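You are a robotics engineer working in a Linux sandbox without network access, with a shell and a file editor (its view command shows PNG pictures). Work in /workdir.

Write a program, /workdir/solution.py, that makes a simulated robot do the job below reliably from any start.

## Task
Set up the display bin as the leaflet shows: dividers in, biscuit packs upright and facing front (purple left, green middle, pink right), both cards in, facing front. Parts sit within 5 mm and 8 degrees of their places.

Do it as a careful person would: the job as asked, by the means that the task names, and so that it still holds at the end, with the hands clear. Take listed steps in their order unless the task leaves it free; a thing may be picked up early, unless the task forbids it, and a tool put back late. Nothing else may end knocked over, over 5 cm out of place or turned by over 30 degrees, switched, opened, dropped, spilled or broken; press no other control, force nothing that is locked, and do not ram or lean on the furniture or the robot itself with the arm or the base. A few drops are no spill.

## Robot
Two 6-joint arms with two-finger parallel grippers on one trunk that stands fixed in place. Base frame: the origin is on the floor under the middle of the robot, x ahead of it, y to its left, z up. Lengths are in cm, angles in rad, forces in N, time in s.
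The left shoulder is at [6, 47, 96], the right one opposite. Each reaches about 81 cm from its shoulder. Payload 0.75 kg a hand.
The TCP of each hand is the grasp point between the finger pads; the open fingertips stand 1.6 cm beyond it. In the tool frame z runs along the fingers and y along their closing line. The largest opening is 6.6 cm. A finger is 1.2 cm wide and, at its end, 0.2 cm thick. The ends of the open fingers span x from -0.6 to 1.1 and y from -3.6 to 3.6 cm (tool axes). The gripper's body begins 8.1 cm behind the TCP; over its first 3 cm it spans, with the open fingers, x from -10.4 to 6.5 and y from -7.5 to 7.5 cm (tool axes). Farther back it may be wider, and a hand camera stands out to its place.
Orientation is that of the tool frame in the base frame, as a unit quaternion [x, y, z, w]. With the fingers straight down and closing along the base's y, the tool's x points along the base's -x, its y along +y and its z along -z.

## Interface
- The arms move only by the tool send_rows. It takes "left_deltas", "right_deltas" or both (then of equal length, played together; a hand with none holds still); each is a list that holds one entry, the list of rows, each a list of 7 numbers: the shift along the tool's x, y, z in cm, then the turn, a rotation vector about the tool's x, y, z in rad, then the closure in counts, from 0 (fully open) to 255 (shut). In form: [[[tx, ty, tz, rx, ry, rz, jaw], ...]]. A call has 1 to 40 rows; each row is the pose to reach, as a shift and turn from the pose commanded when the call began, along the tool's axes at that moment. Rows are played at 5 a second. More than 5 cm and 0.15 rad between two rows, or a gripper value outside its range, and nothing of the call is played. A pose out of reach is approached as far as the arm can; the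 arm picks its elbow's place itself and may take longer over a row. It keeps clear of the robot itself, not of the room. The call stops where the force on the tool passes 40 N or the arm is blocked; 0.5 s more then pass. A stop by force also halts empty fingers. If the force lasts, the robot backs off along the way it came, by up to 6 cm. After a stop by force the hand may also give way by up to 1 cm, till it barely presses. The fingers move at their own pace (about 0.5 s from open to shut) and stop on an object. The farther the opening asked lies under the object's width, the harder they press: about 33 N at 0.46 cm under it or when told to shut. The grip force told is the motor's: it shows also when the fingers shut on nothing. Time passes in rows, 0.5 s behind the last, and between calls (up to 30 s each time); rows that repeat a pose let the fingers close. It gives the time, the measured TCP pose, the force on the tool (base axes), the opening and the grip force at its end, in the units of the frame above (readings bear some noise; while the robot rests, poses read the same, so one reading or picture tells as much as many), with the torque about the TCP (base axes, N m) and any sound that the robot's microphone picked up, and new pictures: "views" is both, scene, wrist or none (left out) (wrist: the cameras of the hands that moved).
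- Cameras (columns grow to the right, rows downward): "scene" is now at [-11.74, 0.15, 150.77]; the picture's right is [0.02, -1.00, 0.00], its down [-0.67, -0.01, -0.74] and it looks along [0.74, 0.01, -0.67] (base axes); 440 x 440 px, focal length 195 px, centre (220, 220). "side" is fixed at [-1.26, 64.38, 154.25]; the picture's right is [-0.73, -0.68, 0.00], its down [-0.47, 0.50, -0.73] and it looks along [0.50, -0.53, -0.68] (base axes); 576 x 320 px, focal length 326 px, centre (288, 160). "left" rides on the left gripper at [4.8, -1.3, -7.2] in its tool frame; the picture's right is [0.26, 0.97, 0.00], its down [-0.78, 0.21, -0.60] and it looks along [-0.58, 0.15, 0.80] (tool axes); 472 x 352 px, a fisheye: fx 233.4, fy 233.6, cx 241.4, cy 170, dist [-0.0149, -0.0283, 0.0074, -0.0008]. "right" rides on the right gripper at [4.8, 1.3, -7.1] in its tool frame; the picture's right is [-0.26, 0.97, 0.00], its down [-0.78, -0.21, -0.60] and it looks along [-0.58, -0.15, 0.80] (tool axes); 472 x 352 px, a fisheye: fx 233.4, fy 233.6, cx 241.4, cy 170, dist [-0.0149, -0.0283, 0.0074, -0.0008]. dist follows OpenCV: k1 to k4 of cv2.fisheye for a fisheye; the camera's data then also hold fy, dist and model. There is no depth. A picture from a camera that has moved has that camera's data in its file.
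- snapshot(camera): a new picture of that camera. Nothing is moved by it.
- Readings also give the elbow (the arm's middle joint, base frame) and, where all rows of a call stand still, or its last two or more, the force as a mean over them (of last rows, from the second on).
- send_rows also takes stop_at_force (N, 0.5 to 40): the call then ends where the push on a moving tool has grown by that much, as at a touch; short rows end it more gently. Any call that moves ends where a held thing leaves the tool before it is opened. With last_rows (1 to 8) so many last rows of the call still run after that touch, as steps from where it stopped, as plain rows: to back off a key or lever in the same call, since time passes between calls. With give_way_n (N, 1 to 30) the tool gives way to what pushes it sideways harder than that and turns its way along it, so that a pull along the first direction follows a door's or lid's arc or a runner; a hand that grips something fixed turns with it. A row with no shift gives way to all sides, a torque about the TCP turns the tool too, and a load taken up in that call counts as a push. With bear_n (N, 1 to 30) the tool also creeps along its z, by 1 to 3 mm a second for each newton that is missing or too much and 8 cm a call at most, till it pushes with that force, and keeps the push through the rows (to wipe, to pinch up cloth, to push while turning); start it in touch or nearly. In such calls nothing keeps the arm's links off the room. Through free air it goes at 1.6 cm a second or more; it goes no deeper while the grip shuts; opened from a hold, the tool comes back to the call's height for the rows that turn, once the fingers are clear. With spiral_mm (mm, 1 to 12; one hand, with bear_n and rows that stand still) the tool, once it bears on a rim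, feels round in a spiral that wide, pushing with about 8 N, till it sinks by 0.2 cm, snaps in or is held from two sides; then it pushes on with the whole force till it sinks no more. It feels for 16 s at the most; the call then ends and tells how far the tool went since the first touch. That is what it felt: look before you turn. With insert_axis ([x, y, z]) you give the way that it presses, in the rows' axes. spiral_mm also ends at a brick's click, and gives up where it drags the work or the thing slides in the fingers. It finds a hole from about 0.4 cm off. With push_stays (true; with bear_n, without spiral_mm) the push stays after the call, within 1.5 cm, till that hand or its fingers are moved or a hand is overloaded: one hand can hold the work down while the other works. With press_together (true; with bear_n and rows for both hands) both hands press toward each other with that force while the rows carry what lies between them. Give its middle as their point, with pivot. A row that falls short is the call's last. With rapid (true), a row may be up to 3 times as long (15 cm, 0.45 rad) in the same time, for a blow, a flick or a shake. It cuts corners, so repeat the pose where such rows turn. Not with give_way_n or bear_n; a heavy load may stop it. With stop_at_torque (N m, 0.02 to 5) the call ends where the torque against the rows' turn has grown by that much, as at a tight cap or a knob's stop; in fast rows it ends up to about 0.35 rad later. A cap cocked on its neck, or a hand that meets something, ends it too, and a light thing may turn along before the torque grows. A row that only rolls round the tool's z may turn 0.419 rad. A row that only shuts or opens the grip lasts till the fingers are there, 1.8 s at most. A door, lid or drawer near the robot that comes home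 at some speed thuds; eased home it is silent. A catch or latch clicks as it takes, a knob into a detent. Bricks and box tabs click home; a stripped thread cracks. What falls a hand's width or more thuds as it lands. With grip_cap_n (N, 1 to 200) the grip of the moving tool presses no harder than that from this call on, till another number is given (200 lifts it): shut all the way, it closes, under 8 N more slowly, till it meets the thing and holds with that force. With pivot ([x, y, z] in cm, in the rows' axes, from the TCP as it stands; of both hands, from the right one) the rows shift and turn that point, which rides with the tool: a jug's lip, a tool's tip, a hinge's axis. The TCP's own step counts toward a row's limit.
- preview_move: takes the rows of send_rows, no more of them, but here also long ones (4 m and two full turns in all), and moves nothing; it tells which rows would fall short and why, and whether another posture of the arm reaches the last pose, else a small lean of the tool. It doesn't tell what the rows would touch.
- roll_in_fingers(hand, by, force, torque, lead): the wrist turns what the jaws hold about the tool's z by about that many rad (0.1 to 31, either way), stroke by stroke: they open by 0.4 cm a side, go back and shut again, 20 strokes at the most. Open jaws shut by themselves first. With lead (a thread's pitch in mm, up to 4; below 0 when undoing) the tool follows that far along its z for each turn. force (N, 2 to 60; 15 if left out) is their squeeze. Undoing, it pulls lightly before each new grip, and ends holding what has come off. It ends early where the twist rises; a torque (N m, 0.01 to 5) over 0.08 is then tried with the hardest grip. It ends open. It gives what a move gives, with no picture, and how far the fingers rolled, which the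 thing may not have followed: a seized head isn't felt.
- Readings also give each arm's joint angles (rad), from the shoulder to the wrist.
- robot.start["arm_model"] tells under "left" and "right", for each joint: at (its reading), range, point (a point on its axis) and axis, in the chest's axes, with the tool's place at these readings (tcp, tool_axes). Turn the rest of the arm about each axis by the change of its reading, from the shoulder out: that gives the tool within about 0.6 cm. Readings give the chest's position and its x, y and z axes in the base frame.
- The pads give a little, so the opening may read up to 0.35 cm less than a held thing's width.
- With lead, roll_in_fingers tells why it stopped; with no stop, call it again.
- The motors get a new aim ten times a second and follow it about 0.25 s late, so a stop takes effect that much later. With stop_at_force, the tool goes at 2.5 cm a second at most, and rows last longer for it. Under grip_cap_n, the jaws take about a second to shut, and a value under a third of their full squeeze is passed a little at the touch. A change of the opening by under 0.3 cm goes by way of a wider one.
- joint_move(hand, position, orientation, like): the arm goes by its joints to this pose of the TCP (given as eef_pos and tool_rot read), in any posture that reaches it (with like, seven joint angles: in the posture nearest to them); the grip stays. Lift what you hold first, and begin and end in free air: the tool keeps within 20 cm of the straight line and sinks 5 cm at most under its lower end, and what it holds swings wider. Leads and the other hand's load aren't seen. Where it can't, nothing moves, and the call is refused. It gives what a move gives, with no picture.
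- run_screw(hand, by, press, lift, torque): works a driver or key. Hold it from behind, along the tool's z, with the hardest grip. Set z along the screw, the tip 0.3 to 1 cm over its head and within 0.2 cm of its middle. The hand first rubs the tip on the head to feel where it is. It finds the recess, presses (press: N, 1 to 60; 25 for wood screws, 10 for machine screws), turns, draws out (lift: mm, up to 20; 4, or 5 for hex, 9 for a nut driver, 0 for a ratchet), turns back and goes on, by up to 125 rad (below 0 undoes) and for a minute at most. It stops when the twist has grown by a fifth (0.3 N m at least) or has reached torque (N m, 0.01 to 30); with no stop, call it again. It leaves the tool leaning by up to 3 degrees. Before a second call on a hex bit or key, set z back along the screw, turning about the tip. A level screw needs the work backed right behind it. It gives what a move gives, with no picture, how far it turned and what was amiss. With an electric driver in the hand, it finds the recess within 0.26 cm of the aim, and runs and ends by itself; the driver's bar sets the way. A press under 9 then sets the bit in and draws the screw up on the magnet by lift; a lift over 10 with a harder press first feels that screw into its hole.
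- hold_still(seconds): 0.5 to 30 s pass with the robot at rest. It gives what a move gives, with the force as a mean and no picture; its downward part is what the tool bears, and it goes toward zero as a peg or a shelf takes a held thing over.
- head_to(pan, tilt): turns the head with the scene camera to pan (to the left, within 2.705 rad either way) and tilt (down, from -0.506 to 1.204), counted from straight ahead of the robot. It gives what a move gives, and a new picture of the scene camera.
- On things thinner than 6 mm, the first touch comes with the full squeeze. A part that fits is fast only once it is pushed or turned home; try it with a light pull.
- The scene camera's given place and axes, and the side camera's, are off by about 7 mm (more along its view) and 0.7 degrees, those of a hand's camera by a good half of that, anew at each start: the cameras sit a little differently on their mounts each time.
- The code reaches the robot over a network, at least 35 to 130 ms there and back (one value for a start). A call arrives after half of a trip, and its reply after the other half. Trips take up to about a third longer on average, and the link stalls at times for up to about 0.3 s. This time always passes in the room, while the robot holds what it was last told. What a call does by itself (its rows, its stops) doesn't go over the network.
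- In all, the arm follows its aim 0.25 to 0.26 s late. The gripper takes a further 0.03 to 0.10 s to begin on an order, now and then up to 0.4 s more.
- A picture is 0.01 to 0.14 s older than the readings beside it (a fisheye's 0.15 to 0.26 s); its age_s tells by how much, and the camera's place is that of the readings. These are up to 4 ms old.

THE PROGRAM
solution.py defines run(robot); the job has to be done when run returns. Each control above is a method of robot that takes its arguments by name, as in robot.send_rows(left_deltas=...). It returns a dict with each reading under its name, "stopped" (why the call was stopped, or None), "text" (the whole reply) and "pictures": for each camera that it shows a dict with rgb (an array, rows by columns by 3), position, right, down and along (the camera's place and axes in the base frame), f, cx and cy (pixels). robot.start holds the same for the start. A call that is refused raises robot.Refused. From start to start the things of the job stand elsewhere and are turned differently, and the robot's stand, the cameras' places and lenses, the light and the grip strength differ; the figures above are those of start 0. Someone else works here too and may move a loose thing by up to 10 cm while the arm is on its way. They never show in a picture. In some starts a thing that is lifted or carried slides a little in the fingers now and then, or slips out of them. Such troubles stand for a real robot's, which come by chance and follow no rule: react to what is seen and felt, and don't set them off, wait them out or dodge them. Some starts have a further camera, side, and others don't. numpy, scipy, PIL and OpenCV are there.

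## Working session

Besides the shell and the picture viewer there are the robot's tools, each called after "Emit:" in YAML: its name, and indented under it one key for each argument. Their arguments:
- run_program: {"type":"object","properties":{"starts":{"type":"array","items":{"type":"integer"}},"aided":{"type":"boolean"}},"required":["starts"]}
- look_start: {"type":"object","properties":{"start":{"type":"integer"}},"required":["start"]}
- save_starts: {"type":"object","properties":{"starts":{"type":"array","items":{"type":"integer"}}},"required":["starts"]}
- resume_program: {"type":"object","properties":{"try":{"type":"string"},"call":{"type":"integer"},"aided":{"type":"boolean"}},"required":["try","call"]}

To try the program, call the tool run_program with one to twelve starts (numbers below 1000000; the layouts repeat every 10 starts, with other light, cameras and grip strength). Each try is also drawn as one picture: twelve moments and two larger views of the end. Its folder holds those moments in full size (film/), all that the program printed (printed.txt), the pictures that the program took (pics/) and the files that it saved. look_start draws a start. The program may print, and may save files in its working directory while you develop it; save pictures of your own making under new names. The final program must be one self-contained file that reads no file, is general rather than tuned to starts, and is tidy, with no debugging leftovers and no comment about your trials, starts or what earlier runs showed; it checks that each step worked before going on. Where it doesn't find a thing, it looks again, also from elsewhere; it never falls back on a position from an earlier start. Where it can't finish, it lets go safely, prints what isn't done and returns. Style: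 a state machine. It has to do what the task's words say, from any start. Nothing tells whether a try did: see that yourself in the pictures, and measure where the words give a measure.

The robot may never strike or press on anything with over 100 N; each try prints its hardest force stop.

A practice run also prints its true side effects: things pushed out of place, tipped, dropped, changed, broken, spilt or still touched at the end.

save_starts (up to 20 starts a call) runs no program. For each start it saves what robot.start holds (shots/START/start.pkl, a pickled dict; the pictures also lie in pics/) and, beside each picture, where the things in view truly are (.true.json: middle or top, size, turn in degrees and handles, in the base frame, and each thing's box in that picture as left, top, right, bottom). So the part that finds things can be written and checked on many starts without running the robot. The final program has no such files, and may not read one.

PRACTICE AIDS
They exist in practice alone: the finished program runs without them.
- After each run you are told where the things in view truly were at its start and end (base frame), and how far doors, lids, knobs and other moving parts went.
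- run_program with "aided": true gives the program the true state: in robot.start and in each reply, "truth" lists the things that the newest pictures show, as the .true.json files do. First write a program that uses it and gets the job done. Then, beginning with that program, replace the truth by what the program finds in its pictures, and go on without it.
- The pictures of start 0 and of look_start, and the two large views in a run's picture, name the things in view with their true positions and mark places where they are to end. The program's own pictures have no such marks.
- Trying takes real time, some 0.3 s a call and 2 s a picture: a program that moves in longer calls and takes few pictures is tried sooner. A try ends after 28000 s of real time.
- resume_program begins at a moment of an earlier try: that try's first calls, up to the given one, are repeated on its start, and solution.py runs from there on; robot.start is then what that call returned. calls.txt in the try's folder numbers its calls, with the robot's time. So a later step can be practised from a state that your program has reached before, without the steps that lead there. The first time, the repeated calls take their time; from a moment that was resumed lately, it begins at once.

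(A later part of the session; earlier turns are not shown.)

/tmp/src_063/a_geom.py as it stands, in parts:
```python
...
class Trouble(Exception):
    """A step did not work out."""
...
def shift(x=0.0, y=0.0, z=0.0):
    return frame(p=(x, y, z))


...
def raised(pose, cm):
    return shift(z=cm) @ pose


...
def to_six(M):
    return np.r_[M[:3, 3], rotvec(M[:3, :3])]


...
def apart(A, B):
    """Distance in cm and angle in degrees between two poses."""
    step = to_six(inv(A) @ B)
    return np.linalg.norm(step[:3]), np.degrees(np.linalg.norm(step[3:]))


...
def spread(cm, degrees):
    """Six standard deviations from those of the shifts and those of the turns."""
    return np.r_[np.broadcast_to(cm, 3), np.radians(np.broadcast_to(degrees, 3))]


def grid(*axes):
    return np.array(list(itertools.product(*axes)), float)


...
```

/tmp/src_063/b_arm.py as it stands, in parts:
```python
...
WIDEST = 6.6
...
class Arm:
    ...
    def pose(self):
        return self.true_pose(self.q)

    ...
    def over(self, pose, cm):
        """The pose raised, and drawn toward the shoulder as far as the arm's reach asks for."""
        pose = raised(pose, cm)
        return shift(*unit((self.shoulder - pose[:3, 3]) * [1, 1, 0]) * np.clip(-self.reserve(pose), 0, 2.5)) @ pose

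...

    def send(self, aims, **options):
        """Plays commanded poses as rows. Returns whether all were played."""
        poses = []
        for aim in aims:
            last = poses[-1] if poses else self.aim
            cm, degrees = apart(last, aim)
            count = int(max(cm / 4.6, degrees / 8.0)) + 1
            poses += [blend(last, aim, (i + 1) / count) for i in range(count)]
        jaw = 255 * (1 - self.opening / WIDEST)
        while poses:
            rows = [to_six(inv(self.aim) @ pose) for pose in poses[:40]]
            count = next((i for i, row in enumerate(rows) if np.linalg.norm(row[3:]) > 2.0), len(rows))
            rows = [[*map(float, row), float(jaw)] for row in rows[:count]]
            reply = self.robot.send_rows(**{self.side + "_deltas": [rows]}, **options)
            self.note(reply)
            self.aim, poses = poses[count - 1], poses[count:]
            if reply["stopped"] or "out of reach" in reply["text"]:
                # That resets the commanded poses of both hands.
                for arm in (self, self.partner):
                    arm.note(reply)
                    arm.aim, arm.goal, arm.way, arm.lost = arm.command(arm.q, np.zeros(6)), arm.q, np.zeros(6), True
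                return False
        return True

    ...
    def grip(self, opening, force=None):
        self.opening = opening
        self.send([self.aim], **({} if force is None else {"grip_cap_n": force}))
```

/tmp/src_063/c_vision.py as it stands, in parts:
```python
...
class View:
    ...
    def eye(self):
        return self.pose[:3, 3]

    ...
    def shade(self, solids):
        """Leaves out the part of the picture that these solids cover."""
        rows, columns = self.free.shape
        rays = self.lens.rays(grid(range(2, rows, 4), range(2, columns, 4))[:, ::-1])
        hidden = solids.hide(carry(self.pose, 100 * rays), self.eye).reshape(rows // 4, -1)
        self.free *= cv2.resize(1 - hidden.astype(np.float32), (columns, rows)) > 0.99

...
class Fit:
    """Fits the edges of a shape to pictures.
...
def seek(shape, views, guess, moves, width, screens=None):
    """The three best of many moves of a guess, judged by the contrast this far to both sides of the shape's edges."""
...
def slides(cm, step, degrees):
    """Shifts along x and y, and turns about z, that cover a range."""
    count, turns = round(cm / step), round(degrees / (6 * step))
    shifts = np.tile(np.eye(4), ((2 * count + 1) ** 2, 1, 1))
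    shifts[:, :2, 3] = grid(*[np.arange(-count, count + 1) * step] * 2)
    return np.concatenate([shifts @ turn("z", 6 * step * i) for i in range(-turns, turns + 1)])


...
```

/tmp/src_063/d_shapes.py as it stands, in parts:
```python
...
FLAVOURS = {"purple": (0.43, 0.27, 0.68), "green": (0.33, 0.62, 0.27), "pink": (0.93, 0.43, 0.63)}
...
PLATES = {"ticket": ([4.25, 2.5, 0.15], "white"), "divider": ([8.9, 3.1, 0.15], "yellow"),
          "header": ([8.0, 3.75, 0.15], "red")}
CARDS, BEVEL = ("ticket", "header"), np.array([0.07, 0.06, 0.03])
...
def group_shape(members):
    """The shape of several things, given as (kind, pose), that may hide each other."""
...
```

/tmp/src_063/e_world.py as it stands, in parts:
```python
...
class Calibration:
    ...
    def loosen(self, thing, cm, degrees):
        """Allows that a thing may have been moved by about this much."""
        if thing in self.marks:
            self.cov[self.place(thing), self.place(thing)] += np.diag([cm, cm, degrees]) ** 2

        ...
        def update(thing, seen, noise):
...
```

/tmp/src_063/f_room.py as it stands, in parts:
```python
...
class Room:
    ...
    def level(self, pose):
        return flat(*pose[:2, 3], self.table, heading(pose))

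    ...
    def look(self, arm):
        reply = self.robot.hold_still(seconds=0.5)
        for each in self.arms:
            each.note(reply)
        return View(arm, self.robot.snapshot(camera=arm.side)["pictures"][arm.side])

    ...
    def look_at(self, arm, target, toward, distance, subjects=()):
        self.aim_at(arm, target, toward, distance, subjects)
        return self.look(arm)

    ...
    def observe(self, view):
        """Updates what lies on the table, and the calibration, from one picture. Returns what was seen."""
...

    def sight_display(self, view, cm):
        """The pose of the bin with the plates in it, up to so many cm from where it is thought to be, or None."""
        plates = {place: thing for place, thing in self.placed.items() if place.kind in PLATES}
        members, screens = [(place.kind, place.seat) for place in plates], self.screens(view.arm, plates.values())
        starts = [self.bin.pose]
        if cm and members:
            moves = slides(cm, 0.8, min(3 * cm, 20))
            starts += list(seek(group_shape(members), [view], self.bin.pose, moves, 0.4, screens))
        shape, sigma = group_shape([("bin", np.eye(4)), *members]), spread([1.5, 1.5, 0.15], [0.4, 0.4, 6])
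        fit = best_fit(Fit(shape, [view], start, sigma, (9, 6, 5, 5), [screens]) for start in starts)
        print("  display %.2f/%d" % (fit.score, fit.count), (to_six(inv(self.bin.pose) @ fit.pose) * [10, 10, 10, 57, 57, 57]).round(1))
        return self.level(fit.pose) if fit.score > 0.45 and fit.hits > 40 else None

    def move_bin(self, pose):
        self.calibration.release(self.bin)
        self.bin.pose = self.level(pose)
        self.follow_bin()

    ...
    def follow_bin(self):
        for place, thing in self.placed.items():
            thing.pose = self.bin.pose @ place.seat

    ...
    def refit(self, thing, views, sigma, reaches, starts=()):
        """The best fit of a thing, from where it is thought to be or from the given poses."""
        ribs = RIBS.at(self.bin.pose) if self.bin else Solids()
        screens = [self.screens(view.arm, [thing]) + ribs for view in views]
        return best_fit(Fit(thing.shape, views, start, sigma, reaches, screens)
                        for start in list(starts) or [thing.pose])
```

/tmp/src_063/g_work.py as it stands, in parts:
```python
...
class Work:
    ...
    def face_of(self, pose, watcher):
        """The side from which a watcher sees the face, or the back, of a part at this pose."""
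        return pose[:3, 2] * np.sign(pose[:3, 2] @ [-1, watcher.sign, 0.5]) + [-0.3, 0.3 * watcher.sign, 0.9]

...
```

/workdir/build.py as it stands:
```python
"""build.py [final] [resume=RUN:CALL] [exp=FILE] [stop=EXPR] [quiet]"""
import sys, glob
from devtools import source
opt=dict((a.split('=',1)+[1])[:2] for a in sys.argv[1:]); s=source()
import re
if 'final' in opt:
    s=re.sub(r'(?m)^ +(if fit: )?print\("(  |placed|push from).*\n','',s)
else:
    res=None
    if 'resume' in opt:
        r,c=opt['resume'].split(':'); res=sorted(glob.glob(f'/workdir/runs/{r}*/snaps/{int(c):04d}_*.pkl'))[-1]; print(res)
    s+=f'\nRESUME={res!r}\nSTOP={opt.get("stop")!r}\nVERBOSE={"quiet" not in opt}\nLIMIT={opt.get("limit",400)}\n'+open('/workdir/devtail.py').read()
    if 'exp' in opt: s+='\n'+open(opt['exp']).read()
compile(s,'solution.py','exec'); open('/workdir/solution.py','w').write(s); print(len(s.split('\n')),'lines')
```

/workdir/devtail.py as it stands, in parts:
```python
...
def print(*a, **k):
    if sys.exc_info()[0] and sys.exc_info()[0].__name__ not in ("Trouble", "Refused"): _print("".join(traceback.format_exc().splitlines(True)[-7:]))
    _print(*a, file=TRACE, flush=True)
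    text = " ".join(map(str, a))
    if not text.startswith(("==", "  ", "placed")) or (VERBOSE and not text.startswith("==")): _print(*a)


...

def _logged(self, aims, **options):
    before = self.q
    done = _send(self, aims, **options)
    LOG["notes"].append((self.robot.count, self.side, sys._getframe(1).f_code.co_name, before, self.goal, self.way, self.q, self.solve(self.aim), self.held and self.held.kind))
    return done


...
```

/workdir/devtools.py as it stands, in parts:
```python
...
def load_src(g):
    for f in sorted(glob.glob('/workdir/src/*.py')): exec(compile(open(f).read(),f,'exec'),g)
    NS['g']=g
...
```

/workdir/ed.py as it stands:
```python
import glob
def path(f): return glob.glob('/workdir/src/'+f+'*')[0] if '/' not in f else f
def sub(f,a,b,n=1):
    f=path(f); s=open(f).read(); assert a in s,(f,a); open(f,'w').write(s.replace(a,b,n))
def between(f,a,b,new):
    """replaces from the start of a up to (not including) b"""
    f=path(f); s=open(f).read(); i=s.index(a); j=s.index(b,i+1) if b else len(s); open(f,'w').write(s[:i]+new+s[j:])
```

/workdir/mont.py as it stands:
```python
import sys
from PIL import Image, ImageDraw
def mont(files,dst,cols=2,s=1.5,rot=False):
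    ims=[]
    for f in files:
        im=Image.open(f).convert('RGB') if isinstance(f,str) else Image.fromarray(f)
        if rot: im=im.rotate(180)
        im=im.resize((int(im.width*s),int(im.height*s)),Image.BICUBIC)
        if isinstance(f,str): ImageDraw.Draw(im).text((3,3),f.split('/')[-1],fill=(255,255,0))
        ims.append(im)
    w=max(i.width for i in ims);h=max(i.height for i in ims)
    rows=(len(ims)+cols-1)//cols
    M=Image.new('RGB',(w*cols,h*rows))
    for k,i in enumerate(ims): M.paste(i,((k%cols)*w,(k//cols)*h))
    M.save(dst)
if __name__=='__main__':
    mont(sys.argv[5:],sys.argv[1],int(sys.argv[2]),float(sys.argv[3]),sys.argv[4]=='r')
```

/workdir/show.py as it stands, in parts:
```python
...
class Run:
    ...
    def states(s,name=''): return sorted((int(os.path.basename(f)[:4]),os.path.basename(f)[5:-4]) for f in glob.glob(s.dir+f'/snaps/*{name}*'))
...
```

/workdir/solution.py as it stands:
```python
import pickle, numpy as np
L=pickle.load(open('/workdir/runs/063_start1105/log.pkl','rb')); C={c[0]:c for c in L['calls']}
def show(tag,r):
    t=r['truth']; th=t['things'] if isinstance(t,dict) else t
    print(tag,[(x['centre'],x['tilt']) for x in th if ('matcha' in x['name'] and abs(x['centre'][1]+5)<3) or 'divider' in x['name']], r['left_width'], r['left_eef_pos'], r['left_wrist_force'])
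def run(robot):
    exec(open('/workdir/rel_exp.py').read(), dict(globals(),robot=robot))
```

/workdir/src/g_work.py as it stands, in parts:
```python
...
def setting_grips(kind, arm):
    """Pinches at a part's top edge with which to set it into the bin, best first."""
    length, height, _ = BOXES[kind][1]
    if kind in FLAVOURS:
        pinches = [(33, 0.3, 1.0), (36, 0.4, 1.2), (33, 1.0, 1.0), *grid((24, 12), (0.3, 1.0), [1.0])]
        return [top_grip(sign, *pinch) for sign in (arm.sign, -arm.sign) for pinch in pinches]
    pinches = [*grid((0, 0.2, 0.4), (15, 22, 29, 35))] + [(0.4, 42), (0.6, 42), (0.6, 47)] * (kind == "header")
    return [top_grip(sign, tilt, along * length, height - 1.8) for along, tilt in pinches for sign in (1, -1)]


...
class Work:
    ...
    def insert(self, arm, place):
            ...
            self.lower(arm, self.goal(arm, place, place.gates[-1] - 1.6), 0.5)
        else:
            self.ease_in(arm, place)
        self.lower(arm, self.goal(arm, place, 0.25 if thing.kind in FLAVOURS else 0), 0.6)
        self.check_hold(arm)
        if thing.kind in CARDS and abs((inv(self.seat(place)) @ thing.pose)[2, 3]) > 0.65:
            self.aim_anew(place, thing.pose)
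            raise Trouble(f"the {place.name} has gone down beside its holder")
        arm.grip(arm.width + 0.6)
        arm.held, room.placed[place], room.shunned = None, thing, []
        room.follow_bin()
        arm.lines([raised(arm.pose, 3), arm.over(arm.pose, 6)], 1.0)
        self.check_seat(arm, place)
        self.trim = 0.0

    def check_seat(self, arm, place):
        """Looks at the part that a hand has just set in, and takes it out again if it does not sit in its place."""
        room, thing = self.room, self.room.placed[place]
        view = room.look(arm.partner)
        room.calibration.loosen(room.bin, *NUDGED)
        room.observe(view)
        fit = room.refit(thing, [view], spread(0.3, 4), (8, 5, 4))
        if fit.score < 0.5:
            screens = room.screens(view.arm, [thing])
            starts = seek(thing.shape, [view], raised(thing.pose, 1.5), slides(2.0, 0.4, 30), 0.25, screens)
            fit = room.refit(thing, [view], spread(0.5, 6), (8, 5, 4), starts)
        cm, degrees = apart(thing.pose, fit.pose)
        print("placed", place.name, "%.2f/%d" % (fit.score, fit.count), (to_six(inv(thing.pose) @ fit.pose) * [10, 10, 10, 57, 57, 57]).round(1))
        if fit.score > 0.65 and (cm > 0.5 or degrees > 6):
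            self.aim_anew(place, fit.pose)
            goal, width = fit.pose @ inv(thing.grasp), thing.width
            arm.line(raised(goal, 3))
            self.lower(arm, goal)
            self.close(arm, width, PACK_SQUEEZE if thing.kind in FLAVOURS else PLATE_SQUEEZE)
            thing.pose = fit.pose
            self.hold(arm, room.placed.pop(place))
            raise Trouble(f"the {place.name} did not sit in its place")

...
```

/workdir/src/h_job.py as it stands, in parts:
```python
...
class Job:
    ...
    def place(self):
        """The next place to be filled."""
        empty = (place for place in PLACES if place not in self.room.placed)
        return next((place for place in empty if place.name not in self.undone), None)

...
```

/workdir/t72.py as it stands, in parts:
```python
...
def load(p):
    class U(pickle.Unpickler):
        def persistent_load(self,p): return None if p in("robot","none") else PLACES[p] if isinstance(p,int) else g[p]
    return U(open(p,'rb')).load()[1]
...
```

```bash
cd /workdir && python - <<'EOF'
from ed import *
between('f','    def sight_display(self, view, cm):','    def move_bin(self, pose):','''    def sight_display(self, view, cm):
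        """The pose of the bin with all that is in it, up to so many cm from where it is thought to be, or None."""
        plates = [place for place in self.placed if place.kind in PLATES]
        starts = [self.bin.pose @ shift(x) for x in (0, -1.2, 1.2)]
        if cm and plates:
            shape = group_shape([(place.kind, place.seat) for place in plates])
            screens = self.screens(view.arm, [self.placed[place] for place in plates])
            starts += list(seek(shape, [view], self.bin.pose, slides(cm, 0.8, min(3 * cm, 20)), 0.4, screens))
        shape = group_shape([("bin", np.eye(4)), *((place.kind, place.seat) for place in self.placed)])
        sigma, screens = spread([1.5, 1.5, 0.15], [0.4, 0.4, 6]), self.screens(view.arm, self.placed.values())
        fits = [Fit(shape, [view], start, sigma, (9, 6, 5, 5), [screens]) for start in starts]
        # Among so many parallel edges a false pose finds some as well, so the edges that it misses count against it.
        fit = max(fits, key=lambda fit: 2 * fit.hits - fit.count + 10 * (fit is fits[0]))
        print("  display %.2f/%d" % (fit.score, fit.count), (to_six(inv(self.bin.pose) @ fit.pose) * [10, 10, 10, 57, 57, 57]).round(1))
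        return self.level(fit.pose) if fit.score > 0.45 and fit.hits > 40 else None

''')
between('g','    def check_seat(self, arm, place):','        cm, degrees = apart(thing.pose, fit.pose)\n        print("placed"','''    def sight_placed(self, thing, view):
        """The fit of a part that has been set in, also where it has come to rest some way above its place."""
        room = self.room
        room.observe(view)
        fit = room.refit(thing, [view], spread(0.3, 4), (8, 5, 4))
        if fit.score < 0.5:
            screens = room.screens(view.arm, [thing])
            starts = seek(thing.shape, [view], raised(thing.pose, 1.5), slides(2.0, 0.4, 30), 0.25, screens)
            fit = room.refit(thing, [view], spread(0.5, 6), (8, 5, 4), starts)
        return fit

    def check_seat(self, arm, place):
        """Looks at the part that a hand has just set in, and takes it out again if it does not sit in its place."""
        room, thing, watcher = self.room, self.room.placed[place], arm.partner
        room.calibration.loosen(room.bin, *NUDGED)
        fit = self.sight_placed(thing, room.look(watcher))
        if fit.score < 0.5 and thing.kind in CARDS:
            view = room.look_at(watcher, thing.pose[:3, 3], self.face_of(thing.pose, watcher), 30)
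            fit = self.sight_placed(thing, view)
            if fit.score < 0.5:
                room.lead = room.placed.pop(place).pose
                raise Trouble(f"the {place.name} does not show in its place")
''')
sub('g','''        arm.grip(arm.width + 0.6)
        arm.held, room.placed''','''        arm.let_go(0.5 if thing.kind in FLAVOURS else 0.6)
        arm.held, room.placed''')
sub('g','pinches = [(33, 0.3, 1.0), (36, 0.4, 1.2), (33, 1.0, 1.0), *grid((24, 12), (0.3, 1.0), [1.0])]','pinches = [(33, 0.3, 1.12), (36, 0.4, 1.2), (33, 1.0, 1.12), *grid((24, 12), (0.3, 1.0), [1.0])]')
sub('b','''    def send(self, aims, **options):
        """Plays commanded poses as rows. Returns whether all were played."""''','''    def send(self, aims, ramp=(), **options):
        """Plays commanded poses as rows, the first ones with the ramp's openings. Returns whether all were played."""''')
sub('b','''        jaw = 255 * (1 - self.opening / WIDEST)
''','''        jaws = (255 * (1 - opening / WIDEST) for opening in itertools.chain(ramp, itertools.repeat(self.opening)))
''')
sub('b','float(jaw)] for row','float(next(jaws))] for row')
s=open(path('b')).read().rstrip('\n')+'''

    def let_go(self, cm):
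        """Opens the fingers by so much, little by little, so that they knock nothing over."""
        ramp = self.width + np.arange(-0.1, cm + 0.05, 0.1)
        self.opening = ramp[-1]
        self.send([self.aim] * len(ramp), ramp)


'''
open(path('b'),'w').write(s)
EOF
grep -n "def look_at\b" -A8 src/f_room.py; grep -n "def look\b" -A12 src/f_room.py; grep -n "def screens" -A12 src/f_room.py; grep -n "def group_shape" -A22 src/d_shapes.py; grep -n "grip\|send" devtail.py; tail -c 300 /tmp/src_063/b_arm.py | cat -A | tail -5; head -5 src/c_vision.py
```

```text
192:    def look_at(self, arm, target, toward, distance, subjects=()):
193-        self.aim_at(arm, target, toward, distance, subjects)
194-        return self.look(arm)
195-
196-    def look_down_at(self, arm, pack):
197-        """Looks closely at the spot where a pack should lie. Returns what was seen."""
198-        toward = (0.7 if pack.pose[0, 3] < 30 else -0.7, 0.1 * arm.sign, 1)
199-        return self.observe(self.look_at(arm, pack.pose[:3, 3], toward, 20))
200-
176:    def look(self, arm):
177-        reply = self.robot.hold_still(seconds=0.5)
178-        for each in self.arms:
179-            each.note(reply)
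180-        return View(arm, self.robot.snapshot(camera=arm.side)["pictures"][arm.side])
181-
182-    def aim_at(self, arm, target, toward, distance, subjects=()):
183-        """Moves the camera to see a target from about the given side."""
184-        arm.opening = WIDEST
185-        for scale in (1, 1.2, 0.8, 1.45):
186-            for q in itertools.islice(self.viewpoints(arm, np.asarray(target), toward, scale * distance, subjects), 8):
187-                if self.route(arm, q):
188-                    self.travel(arm, q)
87:    def screens(self, arm, without=()):
88-        """What may stand between the arm's camera and what it looks at."""
89-        things = [self.rack, *self.stock.values(), *self.strays, *self.placed.values(), self.left.held, self.right.held]
90-        return PLATFORM + arm.partner.body() + solids_of(things, without)
91-
92-    # ------------------------------------------------------------ getting about
93-
94-    def route(self, arm, q):
95-        """A list of joint angles that leads to q well clear of everything, or None."""
96-        obstacles, home = self.obstacles(arm), posture(arm, HOME)
97-        ends = [(arm.skin(end), obstacles.clearance(arm.skin(end))) for end in (arm.goal, q)]
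98-
99-        def clear(point, margin):
131:def group_shape(members):
132-    """The shape of several things, given as (kind, pose), that may hide each other."""
133-    solids = [(RIBS if kind == "bin" else SOLIDS[kind]).at(pose) for kind, pose in members]
134-    others = [sum(solids[:i] + solids[i + 1:], Solids()) for i in range(len(members))]
135-
136-    def shape(eye, view=None):
137-        parts = [SHAPES[kind](carry(inv(pose), eye)).at(pose) for kind, pose in members]
138-        return Edges.join([edges[~screens.hide(edges.points, eye)] for edges, screens in zip(parts, others)])
139-    return shape
140-
141-
142-def bin_model():
143-    """All edges of the bin's ribs and floor, the side of its rib that each is on, and its role."""
144-    parts, sides, roles = [], [], []
145-
146-    def add(role, side, *line):
147-        parts.append(Edges.line(*line))
148-        sides.extend([side] * line[2])
149-        roles.extend([role] * line[2])
150-
151-    for x, s in itertools.product((np.arange(6) - 2.5) * PITCH, (1, -1)):
152-        face, down = x + s * RIB, np.array([s * RIB, 0, EAVE - RIDGE])
153-        for a, b in ((0.4 - RIB_END, -SLOT - 0.7), (0.7 - SLOT, SLOT - 0.7), (SLOT + 0.7, RIB_END - 0.4)):
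91:_send = Arm.send
96:    done = _send(self, aims, **options)
110:    View.__init__, Fit.__init__, Arm.send = _view, _fit, _logged
    def grip(self, opening, force=None):$
        self.opening = opening$
        self.send([self.aim], **({} if force is None else {"grip_cap_n": force}))$
$
$
# ---------------------------------------------------------------- pictures

# Each kind of edge is a fall, from inside to outside, of one of these mixes of red, green and blue.
KINDS = {
    "dark": lambda r, g, b: -np.sqrt(np.maximum(np.maximum(r, g), b)) / 4,
```

```bash
cd /workdir && sed -n 88,100p devtail.py && sed -i 's/def _logged(self, aims, \*\*options)/def _logged(self, aims, ramp=(), **options)/; s/done = _send(self, aims, \*\*options)/done = _send(self, aims, ramp, **options)/' devtail.py && cat > t85.py <<'EOF'
from show import *
import time
g={}; load_src(g); globals().update({k:v for k,v in g.items() if k[0]!='_'})
for run in sys.argv[1:]:
    r=Run(run); st=r.states()
    for c,s in [x for x in st if x[1] in('insert','find_bin')][::-1][:40:5]+[x for x in st if x[1]=='find_bin']:
        job=r.job(c,g,state=s); room=job.room; end=min(cc for cc,_ in st if cc>c)
        for v in [v for v in r.log['views'] if c<v['n']<=end and not getattr(room,v['side']).held][-2:-1] or [v for v in r.log['views'] if c<v['n']<=end][:1]:
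            arm=getattr(room,v['side']); f=[f for f in r.log['fits'] if f['n']==v['n'] and f['kind']=='bin']
            if not f: continue
            oq=[x for x in r.log['notes'] if x[0]<v['n'] and x[1]==arm.partner.side][-1]; arm.partner.q=oq[6]
            if arm.partner.held: arm.partner.held.pose=arm.partner.pose@arm.partner.held.grasp
            arm.error=v['error']; V=r.view(v['n'],g,arm); V.shade(PLATFORM); room.bin.pose=f[0]['guess']; room.follow_bin()
            t=time.time(); print(s,v['n'],len(room.placed),end=''); room.sight_display(V,2 if s=='find_bin' else 0); print('      %.1fs'%(time.time()-t),end=' ')
class R:
    start=pickle.load(open('/workdir/shots/0/start.pkl','rb'))
    def send_rows(s,**k): print([round(6.6*(1-x[6]/255),2) for x in k['left_deltas'][0]], np.abs(np.array(k['left_deltas'][0])[:,:6]).max()); return dict(s.start,stopped=None,text='')
a=Arm(R(),'left'); a.aim=a.pose; a.width=2.04; a.let_go(0.5); a.grip(3); a.width=0.22; a.let_go(0.6)
EOF
timeout 200 python t85.py 063_start1101
```

```text
                                    count=self.count, hits=self.hits, uv=uv))


_send = Arm.send


def _logged(self, aims, **options):
    before = self.q
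    done = _send(self, aims, **options)
    LOG["notes"].append((self.robot.count, self.side, sys._getframe(1).f_code.co_name, before, self.goal, self.way, self.q, self.solve(self.aim), self.held and self.held.kind))
    return done


insert 992 18  display 0.62/172 [-13.2   2.3  -0.2  -0.1  -0.   -1.2]
      0.2s insert 855 15  display 0.67/267 [-2.1 -0.6  0.2  0.  -0.  -0.4]
      0.2s insert 608 10  display 0.82/266 [-1.8 -1.6  0.2  0.1  0.1 -0.3]
      0.1s insert 393 5  display 0.72/268 [-0.7 -2.6  0.8  0.2  0.1  0.9]
      0.1s insert 180 0  display 0.78/136 [ 0.1  0.  -0.8 -0.   0.  -0. ]
      0.0s find_bin 971 18  display 0.75/299 [-12.8  -0.4  -0.5  -0.3   0.   -1.4]
      0.3s [1.94, 2.04, 2.14, 2.24, 2.34, 2.44, 2.54] 0.0
[3.0] 0.0
[0.12, 0.22, 0.32, 0.42, 0.52, 0.62, 0.72, 0.82] 0.0
```

```bash
cd /workdir && python build.py final && python lint.py; awk 'length>120' solution.py | head; grep -n "print(" solution.py; grep -n "open(\|pickle\|truth" solution.py; cp solution.py /tmp/final_080.py; rm -rf /tmp/src_080; cp -r src /tmp/src_080
```

```text
2868 lines
unused _
unused run
result never used pull_bin
result never used put_down
result never used hand_over
result never used let_go
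result never used insert
lines over [(100, 268), (110, 117), (120, 1), (125, 0), (130, 0), (140, 0)]
1454 print(trouble)
2435 print(f"{self.task}, {self.state}: {trouble}")
2645 print(f"{self.task}: no such part is to be seen")
2867 print("Not done: " + ", ".join(job.undone) if job.undone else "The display bin is set up.")
        """The hand's poses while the corner away from a side dips in, is led on by so many cm, and the other follows."""
732:def pack_print(side):
753:PRINTS = {side: pack_print(side) for side in (1, -1)}
1454:                print(trouble)
2435:            print(f"{self.task}, {self.state}: {trouble}")
2645:        print(f"{self.task}: no such part is to be seen")
2867:    print("Not done: " + ", ".join(job.undone) if job.undone else "The display bin is set up.")
```

```bash
cd /workdir && python - <<'EOF'
from ed import *
sub('g',"The hand's poses while the corner away from a side dips in, is led on by so many cm, and the other follows.","The hand's poses as the corner away from a side dips in, is led on by so many cm, and the other follows.")
EOF
python build.py final; awk 'length>120' solution.py | wc -l; cp solution.py /tmp/final_080.py; rm -rf /tmp/src_080; cp -r src /tmp/src_080
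```

```text
2868 lines
0
```

Emit:
run_program:
  starts: [2000,2001,2002,2005]

```text
start 2000: the program ran to its end; ended at 1872 s after 1002 calls; force stops 0; side effects: none; picture: runs/080_start2000/film.png
truly, at the start (base frame, cm): bin divider middle [72.4, -35.4, 77.6], turned -90.0 degrees; bin divider middle [75.4, -35.4, 77.6], turned -90.0 degrees; price ticket middle [69.2, -35.5, 77.0], turned -90.0 degrees; header card middle [78.4, -35.4, 78.2], turned -90.0 degrees; blueberry biscuit pack middle [59.7, -44.3, 75.0], turned -117.0 degrees; blueberry biscuit pack middle [41.5, 21.9, 75.0], turned -100.0 degrees; blueberry biscuit pack middle [63.7, 31.8, 75.0], turned -56.0 degrees; blueberry biscuit pack middle [33.4, -33.4, 75.0], turned -134.0 degrees; blueberry biscuit pack middle [54.2, 20.1, 75.0], turned -110.0 degrees; matcha biscuit pack middle [46.8, -32.9, 75.0], turned -99.0 degrees; matcha biscuit pack middle [52.2, 31.8, 75.0], turned -94.0 degrees; matcha biscuit pack middle [48.6, -47.6, 75.0], turned -101.0 degrees; matcha biscuit pack middle [52.5, 48.5, 75.0], turned -94.0 degrees; matcha biscuit pack middle [77.4, 39.0, 75.0], turned -92.0 degrees; strawberry biscuit pack middle [42.9, 32.2, 75.0], turned -93.0 degrees; strawberry biscuit pack middle [41.6, -19.9, 75.0], turned -70.0 degrees
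truly, at the end (base frame, cm): bin divider middle [48.8, 1.9, 77.5], turned -180.0 degrees; bin divider middle [48.8, -6.7, 77.5], turned -180.0 degrees; price ticket middle [38.8, -2.6, 77.1], turned -90.0 degrees; header card middle [58.9, -2.5, 82.7], turned -90.0 degrees; blueberry biscuit pack middle [55.0, 6.2, 77.3], turned -90.0 degrees; blueberry biscuit pack middle [42.2, 6.1, 77.3], turned -90.0 degrees; blueberry biscuit pack middle [48.9, 6.1, 77.2], turned -90.0 degrees; blueberry biscuit pack middle [52.1, 6.2, 77.2], turned -90.0 degrees; blueberry biscuit pack middle [45.4, 5.9, 77.3], turned -90.0 degrees; matcha biscuit pack middle [45.8, -2.5, 77.2], turned -90.0 degrees; matcha biscuit pack middle [55.4, -2.7, 77.2], turned -90.0 degrees; matcha biscuit pack middle [48.6, -2.5, 77.3], turned -90.0 degrees; matcha biscuit pack middle [51.9, -2.4, 77.3], turned -90.0 degrees; matcha biscuit pack middle [42.3, -2.7, 77.3], turned -90.0 degrees; strawberry biscuit pack middle [52.0, -11.0, 77.3], turned -90.0 degrees; strawberry biscuit pack middle [42.3, -11.3, 77.3], turned -90.0 degrees
left divider, shift_pack: the right hand met something on its way down
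left divider, shift_pack: a pack is not where it was
The display bin is set up.

start 2001: the program ran to its end; ended at 1658 s after 957 calls; force stops 0; side effects: none; picture: runs/080_start2001/film.png
truly, at the start (base frame, cm): bin divider middle [67.9, -32.4, 77.6], turned -123.0 degrees; bin divider middle [70.4, -34.1, 77.6], turned -123.0 degrees; price ticket middle [65.2, -30.7, 77.0], turned -123.0 degrees; header card middle [72.9, -35.7, 78.2], turned -123.0 degrees; blueberry biscuit pack middle [55.1, -47.0, 75.0], turned -82.0 degrees; blueberry biscuit pack middle [34.3, 18.8, 75.0], turned -81.0 degrees; blueberry biscuit pack middle [71.6, 33.0, 75.0], turned -87.0 degrees; blueberry biscuit pack middle [45.0, -34.0, 75.0], turned -91.0 degrees; blueberry biscuit pack middle [47.4, 20.5, 75.0], turned -112.0 degrees; matcha biscuit pack middle [52.6, -35.3, 75.0], turned -89.0 degrees; matcha biscuit pack middle [54.2, 33.6, 75.0], turned -107.0 degrees; matcha biscuit pack middle [36.6, -45.2, 75.0], turned -77.0 degrees; matcha biscuit pack middle [52.5, 45.2, 75.0], turned -88.0 degrees; matcha biscuit pack middle [62.2, 46.1, 75.0], turned -97.0 degrees; strawberry biscuit pack middle [37.1, 31.9, 75.0], turned -68.0 degrees; strawberry biscuit pack middle [33.7, -16.0, 75.0], turned -52.0 degrees
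truly, at the end (base frame, cm): bin divider middle [48.9, 1.6, 77.5], turned -179.0 degrees; bin divider middle [49.0, -6.9, 77.5], turned -179.0 degrees; price ticket middle [39.2, -2.9, 77.1], turned -89.0 degrees; header card middle [59.2, -2.5, 82.7], turned -89.0 degrees; blueberry biscuit pack middle [55.1, 6.1, 77.3], turned -89.0 degrees; blueberry biscuit pack middle [45.5, 5.7, 77.3], turned -89.0 degrees; blueberry biscuit pack middle [42.3, 5.6, 77.3], turned -89.0 degrees; blueberry biscuit pack middle [52.0, 5.9, 77.3], turned -89.0 degrees; blueberry biscuit pack middle [48.7, 5.7, 77.3], turned -89.0 degrees; matcha biscuit pack middle [42.5, -2.8, 77.3], turned -89.0 degrees; matcha biscuit pack middle [52.1, -2.4, 77.3], turned -89.0 degrees; matcha biscuit pack middle [46.0, -2.7, 77.2], turned -89.0 degrees; matcha biscuit pack middle [48.9, -2.8, 77.3], turned -89.0 degrees; matcha biscuit pack middle [55.3, -2.5, 77.3], turned -89.0 degrees; strawberry biscuit pack middle [52.2, -11.3, 77.3], turned -89.0 degrees; strawberry biscuit pack middle [42.6, -11.4, 77.3], turned -89.0 degrees
The display bin is set up.

start 2002: the program ran to its end; ended at 1829 s after 1005 calls; force stops 0; side effects: none; picture: runs/080_start2002/film.png
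truly, at the start (base frame, cm): bin divider middle [74.1, -34.7, 77.6], turned -62.0 degrees; bin divider middle [76.8, -33.3, 77.6], turned -62.0 degrees; price ticket middle [71.3, -36.2, 77.0], turned -62.0 degrees; header card middle [79.5, -31.9, 78.2], turned -62.0 degrees; blueberry biscuit pack middle [55.3, -44.6, 75.0], turned -111.0 degrees; blueberry biscuit pack middle [37.5, 21.7, 75.0], turned -108.0 degrees; blueberry biscuit pack middle [70.6, 33.8, 75.0], turned -66.0 degrees; blueberry biscuit pack middle [44.4, -31.9, 75.0], turned -126.0 degrees; blueberry biscuit pack middle [54.1, 21.6, 75.0], turned -116.0 degrees; matcha biscuit pack middle [54.1, -32.3, 75.0], turned -86.0 degrees; matcha biscuit pack middle [53.1, 32.3, 75.0], turned -8.0 degrees; matcha biscuit pack middle [45.4, -47.0, 75.0], turned -69.0 degrees; matcha biscuit pack middle [53.4, 48.6, 75.0], turned -85.0 degrees; matcha biscuit pack middle [62.5, 49.3, 75.0], turned -83.0 degrees; strawberry biscuit pack middle [43.9, 31.8, 75.0], turned -84.0 degrees; strawberry biscuit pack middle [45.7, -20.1, 75.0], turned -98.0 degrees
truly, at the end (base frame, cm): bin divider middle [49.0, 1.7, 77.5], turned -178.0 degrees; bin divider middle [49.3, -6.9, 77.5], turned -178.0 degrees; price ticket middle [39.3, -2.8, 77.1], turned -88.0 degrees; header card middle [59.3, -2.4, 82.7], turned -89.0 degrees; blueberry biscuit pack middle [55.2, 6.0, 77.3], turned -88.0 degrees; blueberry biscuit pack middle [45.6, 5.7, 77.3], turned -88.0 degrees; blueberry biscuit pack middle [79.7, 32.7, 75.0], turned -2.0 degrees; blueberry biscuit pack middle [52.3, 6.2, 77.2], turned -88.0 degrees; blueberry biscuit pack middle [48.8, 5.8, 77.3], turned -88.0 degrees; matcha biscuit pack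 middle [42.7, -2.6, 77.3], turned -88.0 degrees; matcha biscuit pack middle [49.1, -2.8, 77.3], turned -88.0 degrees; matcha biscuit pack middle [45.9, -2.7, 77.3], turned -88.0 degrees; matcha biscuit pack middle [55.4, -2.7, 77.3], turned -88.0 degrees; matcha biscuit pack middle [52.3, -2.3, 77.3], turned -88.0 degrees; strawberry biscuit pack middle [52.5, -11.3, 77.3], turned -88.0 degrees; strawberry biscuit pack middle [46.2, -11.4, 77.3], turned -88.0 degrees
purple pack 1, push_part: a purple part lies where it cannot be got at
purple pack 1, push_part: a purple part lies where it cannot be got at
purple pack 1, push_part: a purple part lies where it cannot be got at
purple pack 1, push_part: a purple part lies where it cannot be got at
purple pack 1, push_part: a purple part lies where it cannot be got at
purple pack 1, push_part: a purple part lies where it cannot be got at
purple pack 1, push_part: a purple part lies where it cannot be got at
purple pack 1, push_part: a purple part lies where it cannot be got at
purple pack 1, push_part: a purple part lies where it cannot be got at
Not done: purple pack 1

start 2005: the program ran to its end; ended at 1883 s after 1034 calls; force stops 0; side effects: none; picture: runs/080_start2005/film.png
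truly, at the start (base frame, cm): bin divider middle [65.7, -36.3, 77.6], turned -98.0 degrees; bin divider middle [68.7, -36.7, 77.6], turned -98.0 degrees; price ticket middle [62.6, -35.9, 77.0], turned -98.0 degrees; header card middle [71.7, -37.1, 78.2], turned -98.0 degrees; blueberry biscuit pack middle [66.0, -53.1, 75.0], turned 118.0 degrees; blueberry biscuit pack middle [35.5, 9.8, 75.0], turned -62.0 degrees; blueberry biscuit pack middle [63.5, 28.0, 75.0], turned -92.0 degrees; blueberry biscuit pack middle [32.7, -31.2, 75.0], turned -129.0 degrees; blueberry biscuit pack middle [45.7, 15.6, 75.0], turned -75.0 degrees; matcha biscuit pack middle [51.7, -36.8, 75.0], turned -76.0 degrees; matcha biscuit pack middle [55.5, 21.0, 75.0], turned -94.0 degrees; matcha biscuit pack middle [53.3, -53.9, 75.0], turned -56.0 degrees; matcha biscuit pack middle [52.4, 34.7, 75.0], turned -81.0 degrees; matcha biscuit pack middle [64.6, 41.6, 75.0], turned -96.0 degrees; strawberry biscuit pack middle [43.3, 28.7, 75.0], turned -92.0 degrees; strawberry biscuit pack middle [45.6, -25.3, 75.0], turned -90.0 degrees
truly, at the end (base frame, cm): bin divider middle [47.7, -1.0, 77.5], turned -177.0 degrees; bin divider middle [48.0, -9.7, 77.5], turned -177.0 degrees; price ticket middle [38.0, -6.0, 77.1], turned -87.0 degrees; header card middle [57.9, -5.0, 82.7], turned -87.0 degrees; blueberry biscuit pack middle [50.4, 3.5, 77.3], turned -87.0 degrees; blueberry biscuit pack middle [40.9, 2.8, 77.3], turned -87.0 degrees; blueberry biscuit pack middle [47.2, 3.3, 77.3], turned -87.0 degrees; blueberry biscuit pack middle [53.7, 3.5, 77.3], turned -87.0 degrees; blueberry biscuit pack middle [44.0, 3.0, 77.3], turned -87.0 degrees; matcha biscuit pack middle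 [41.3, -5.6, 77.3], turned -87.0 degrees; matcha biscuit pack middle [54.1, -4.9, 77.3], turned -87.0 degrees; matcha biscuit pack middle [44.6, -5.6, 77.3], turned -87.0 degrees; matcha biscuit pack middle [47.7, -5.5, 77.3], turned -87.0 degrees; matcha biscuit pack middle [51.0, -5.2, 77.3], turned -87.0 degrees; strawberry biscuit pack middle [54.5, -13.5, 77.3], turned -87.0 degrees; strawberry biscuit pack middle [45.0, -14.1, 77.3], turned -87.0 degrees
left divider, shift_pack: a pack is not where it was
The display bin is set up.
```

```bash
cd /workdir; uptime; ps aux --sort=-%cpu | head -4 | cut -c1-160; for d in runs/080_*; do echo $d; ls -la --time-style=full-iso $d | awk '{print $7,$9}' | cut -c1-8,19- | tr '\n' ' '; echo; ls -t --time-style=full-iso -l $d/pics | sed -n '2p;$p' | awk '{print $7,$9}'; done; head -3 runs/080_start2000/calls.txt | cut -c1-200
```

```text
 17:52:03 up 22:00,  0 users,  load average: 0.11, 0.29, 0.28
USER       PID %CPU %MEM    VSZ   RSS TTY      STAT START   TIME COMMAND
root         1  0.6  0.3  69436 15984 ?        S<Ll Dec23   7:56 /process_api --firecracker-init --addr 0.0.0.0:2024 --max-ws-buffer-size 32768 --block-local-co
root     15559  0.5  0.0      0     0 ?        I    13:30   1:29 [kdamond.0]
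runs/080_start2000
  17:51:18 . 17:08:37 .. 00:00:00 calls.txt 17:51:18 film 00:00:00 film.png 17:50:31 pics 17:50:35 printed.txt 17:08:37 solution.py 
00:00:00.000000000 000_left.json
00:00:00.000000000 999_left.png
runs/080_start2001
  17:49:25 . 17:08:37 .. 00:00:00 calls.txt 17:49:25 film 00:00:00 film.png 17:48:21 pics 17:48:29 printed.txt 17:08:35 solution.py 
00:00:00.000000000 000_left.json
00:00:00.000000000 996_left.png
runs/080_start2002
  17:50:53 . 17:08:37 .. 00:00:00 calls.txt 17:50:53 film 00:00:00 film.png 17:50:05 pics 17:50:10 printed.txt 17:08:37 solution.py 
00:00:00.000000000 000_left.json
00:00:00.000000000 996_left.png
runs/080_start2005
  17:51:38 . 17:08:37 .. 00:00:00 calls.txt 17:51:38 film 00:00:00 film.png 17:50:56 pics 17:51:00 printed.txt 17:08:35 solution.py 
00:00:00.000000000 000_left.json
00:00:00.000000000 997_left.png
1 0.8 s joint_move
2 3.8 s send_rows
3 4.6 s joint_move
```

View /workdir/runs/080_start2000/film.png

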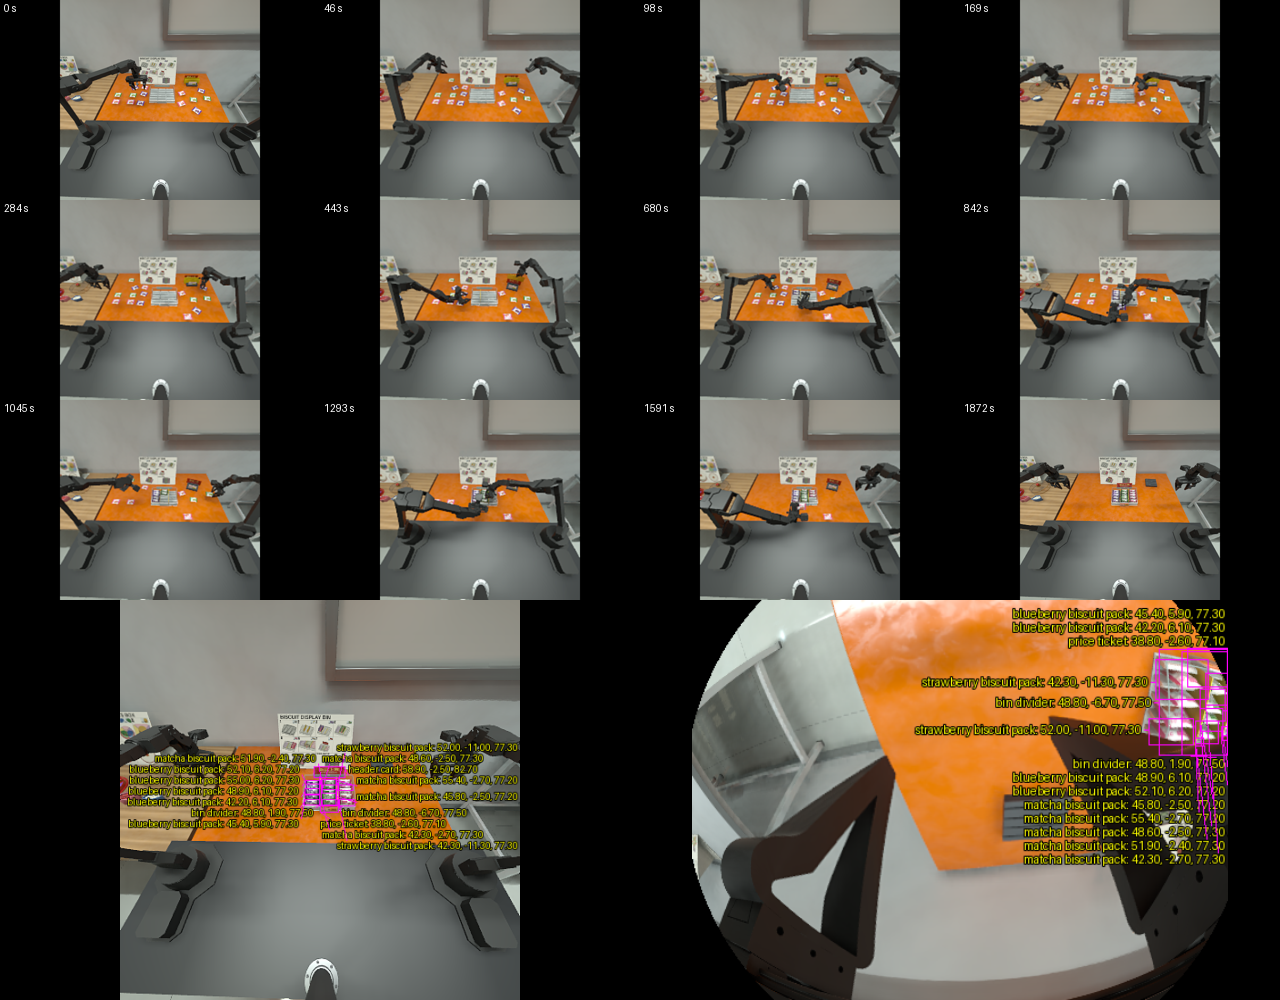

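```bash
cd /workdir && cat > t86.py <<'EOF'
import sys,glob,re,os,numpy as np,cv2,json
from PIL import Image
from mont import mont
def releases(d):
    C=[(int(a),float(b),c) for a,b,c in re.findall(r'(?m)^(\d+) ([\d.]+) s (\w+)',open(d+'/calls.txt').read())]
    out=[]
    for i in range(6,len(C)-2):
        if [c[2] for c in C[i-6:i+1]][-5:]==['send_rows']*3+['hold_still','snapshot'] and 2.4<C[i-3][1]-C[i-4][1]<9 and 1.7<C[i-2][1]-C[i-3][1]<3.2:
            j=max(k for k in range(i) if C[k][2]=='snapshot')
            if i-j<=8: out.append((C[j][0],C[i][0],round(C[i-3][1]-C[i-4][1],1),round(C[i-2][1]-C[i-3][1],1),i-j))
    return out
if __name__=='__main__':
    for d in sorted(glob.glob('runs/080_*')): print(d[-4:],releases(d))
EOF
python t86.py; ls runs/080_start2000/pics | sed -n 100,108p; cat runs/080_start2000/pics/999_left.json | head -c 600
```

```text
2000 [(172, 179, 7.0, 3.1, 7), (270, 276, 2.4, 1.8, 6), (307, 312, 3.3, 1.7, 5), (312, 319, 4.7, 3.0, 7), (360, 365, 3.3, 1.8, 5), (396, 401, 3.3, 1.8, 5), (431, 436, 4.4, 1.8, 5), (474, 479, 3.1, 1.8, 5), (512, 517, 2.5, 2.0, 5), (548, 553, 3.3, 1.8, 5), (588, 593, 3.3, 2.0, 5), (624, 629, 3.3, 2.0, 5), (629, 637, 5.2, 2.7, 8), (686, 691, 3.5, 2.0, 5), (720, 725, 3.4, 1.7, 5), (725, 730, 6.9, 3.0, 5), (759, 764, 3.5, 2.0, 5), (812, 817, 3.5, 2.5, 5), (862, 867, 3.1, 1.8, 5), (872, 880, 4.2, 3.0, 8), (901, 906, 3.3, 2.0, 5), (993, 1000, 4.8, 2.3, 7)]
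2001 [(335, 340, 2.5, 1.9, 5), (385, 393, 6.0, 2.6, 8), (494, 499, 3.1, 1.7, 5), (547, 552, 3.0, 2.1, 5), (627, 632, 2.9, 2.0, 5), (662, 667, 3.3, 2.0, 5), (700, 705, 2.5, 2.2, 5), (740, 745, 3.4, 2.0, 5), (782, 787, 2.5, 1.9, 5), (832, 837, 2.5, 2.1, 5), (872, 877, 4.3, 1.8, 5)]
2002 [(175, 182, 6.8, 2.9, 7), (296, 301, 3.4, 2.6, 5), (334, 339, 3.3, 2.4, 5), (370, 375, 3.4, 2.0, 5), (404, 409, 2.8, 1.8, 5), (484, 489, 2.9, 1.8, 5), (489, 494, 5.8, 3.0, 5), (522, 527, 2.7, 1.8, 5), (562, 567, 3.5, 2.3, 5), (602, 607, 3.5, 2.5, 5), (640, 645, 3.3, 1.9, 5), (681, 686, 3.3, 2.3, 5), (686, 691, 7.9, 1.8, 5), (721, 726, 3.0, 2.0, 5), (776, 781, 3.3, 2.0, 5), (829, 834, 3.3, 2.3, 5), (885, 890, 3.3, 2.0, 5), (982, 989, 6.8, 2.3, 7), (989, 996, 4.3, 2.7, 7), (996, 1003, 3.1, 2.5, 7)]
2005 [(183, 190, 3.2, 2.9, 7), (316, 321, 2.5, 2.2, 5), (362, 367, 2.6, 1.9, 5), (403, 408, 2.5, 2.3, 5), (442, 447, 2.6, 2.3, 5), (492, 497, 2.5, 2.3, 5), (529, 534, 2.5, 1.9, 5), (534, 539, 5.9, 2.6, 5), (571, 576, 2.5, 1.8, 5), (576, 581, 6.0, 2.6, 5), (612, 617, 2.5, 2.0, 5), (650, 655, 2.6, 2.0, 5), (686, 692, 2.5, 2.3, 6), (727, 732, 3.1, 2.2, 5), (777, 782, 2.5, 2.0, 5), (782, 790, 4.4, 1.7, 8), (828, 833, 2.5, 1.8, 5), (880, 885, 2.6, 2.6, 5), (885, 890, 4.5, 1.8, 5), (1012, 1018, 2.9, 2.0, 6), (1025, 1032, 4.0, 2.3, 7)]
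152_right.png
166_right.json
166_right.png
169_right.json
169_right.png
174_right.json
174_right.png
187_right.json
187_right.png
{"position": [22.66, 5.55, 89.84], "right": [0.5245, 0.8386, 0.1468], "down": [0.0495, -0.2022, 0.9781], "along": [0.8499, -0.5058, -0.1475], "f": 233.4, "cx": 241.4, "cy": 170.0, "fy": 233.6, "dist": [-0.0149, -0.0283, 0.0074, -0.0008], "model": "fisheye", "age_s": 0.201}
```

```bash
cd /workdir && cat > t87.py <<'EOF'
import sys,glob,numpy as np,cv2
from PIL import Image
from mont import mont
d=glob.glob('runs/'+sys.argv[1]+'*')[0]; ims=[]
for n in sys.argv[2:]:
    f=glob.glob(f'{d}/pics/{int(n):03d}_*.png')[0]; a=np.asarray(Image.open(f).convert('RGB'))[::-1,::-1]
    a=cv2.resize((255*(a[50:300,110:360]/255.)**.75).astype(np.uint8),None,fx=1.6,fy=1.6,interpolation=cv2.INTER_CUBIC)
    cv2.putText(a,f.split('/')[-1],(3,14),0,.5,(255,255,0),1,cv2.LINE_AA); ims.append(a)
mont(ims,'/workdir/v/rel.png',4,1)
EOF
python t87.py 080_start2000 360 365 396 401 431 436 548 553 624 629 686 691
```

```text
Traceback (most recent call last):
  File "/workdir/t87.py", line 6, in <module>
    f=glob.glob(f'{d}/pics/{int(n):03d}_*.png')[0]; a=np.asarray(Image.open(f).convert('RGB'))[::-1,::-1]
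      ~~~~~~~~~~~~~~~~~~~~~~~~~~~~~~~~~~~~~~~~~^^^
IndexError: list index out of range
```

View /workdir/v/rel.png

```text
The path /workdir/v/rel.png does not exist. Please provide a valid path.
```

```bash
cd /workdir && ls runs/080_start2000/pics/*.png | wc -l; grep -c snapshot runs/080_start2000/calls.txt; python - <<'EOF'
s=open('t87.py').read()
s=s.replace("for n in sys.argv[2:]:\n    f=glob.glob(f'{d}/pics/{int(n):03d}_*.png')[0];","import re\nS=[int(a) for a in re.findall(r'(?m)^(\\d+) [\\d.]+ s snapshot',open(d+'/calls.txt').read())]; F=sorted(glob.glob(d+'/pics/*.png'),key=lambda f:int(f.split('/')[-1].split('_')[0]))\nfor n in sys.argv[2:]:\n    f=F[S.index(int(n))-len(S)];")
open('t87.py','w').write(s)
EOF
python t87.py 080_start2000 360 365 396 401 431 436 548 553 624 629 686 691
```

```text
182
178
```

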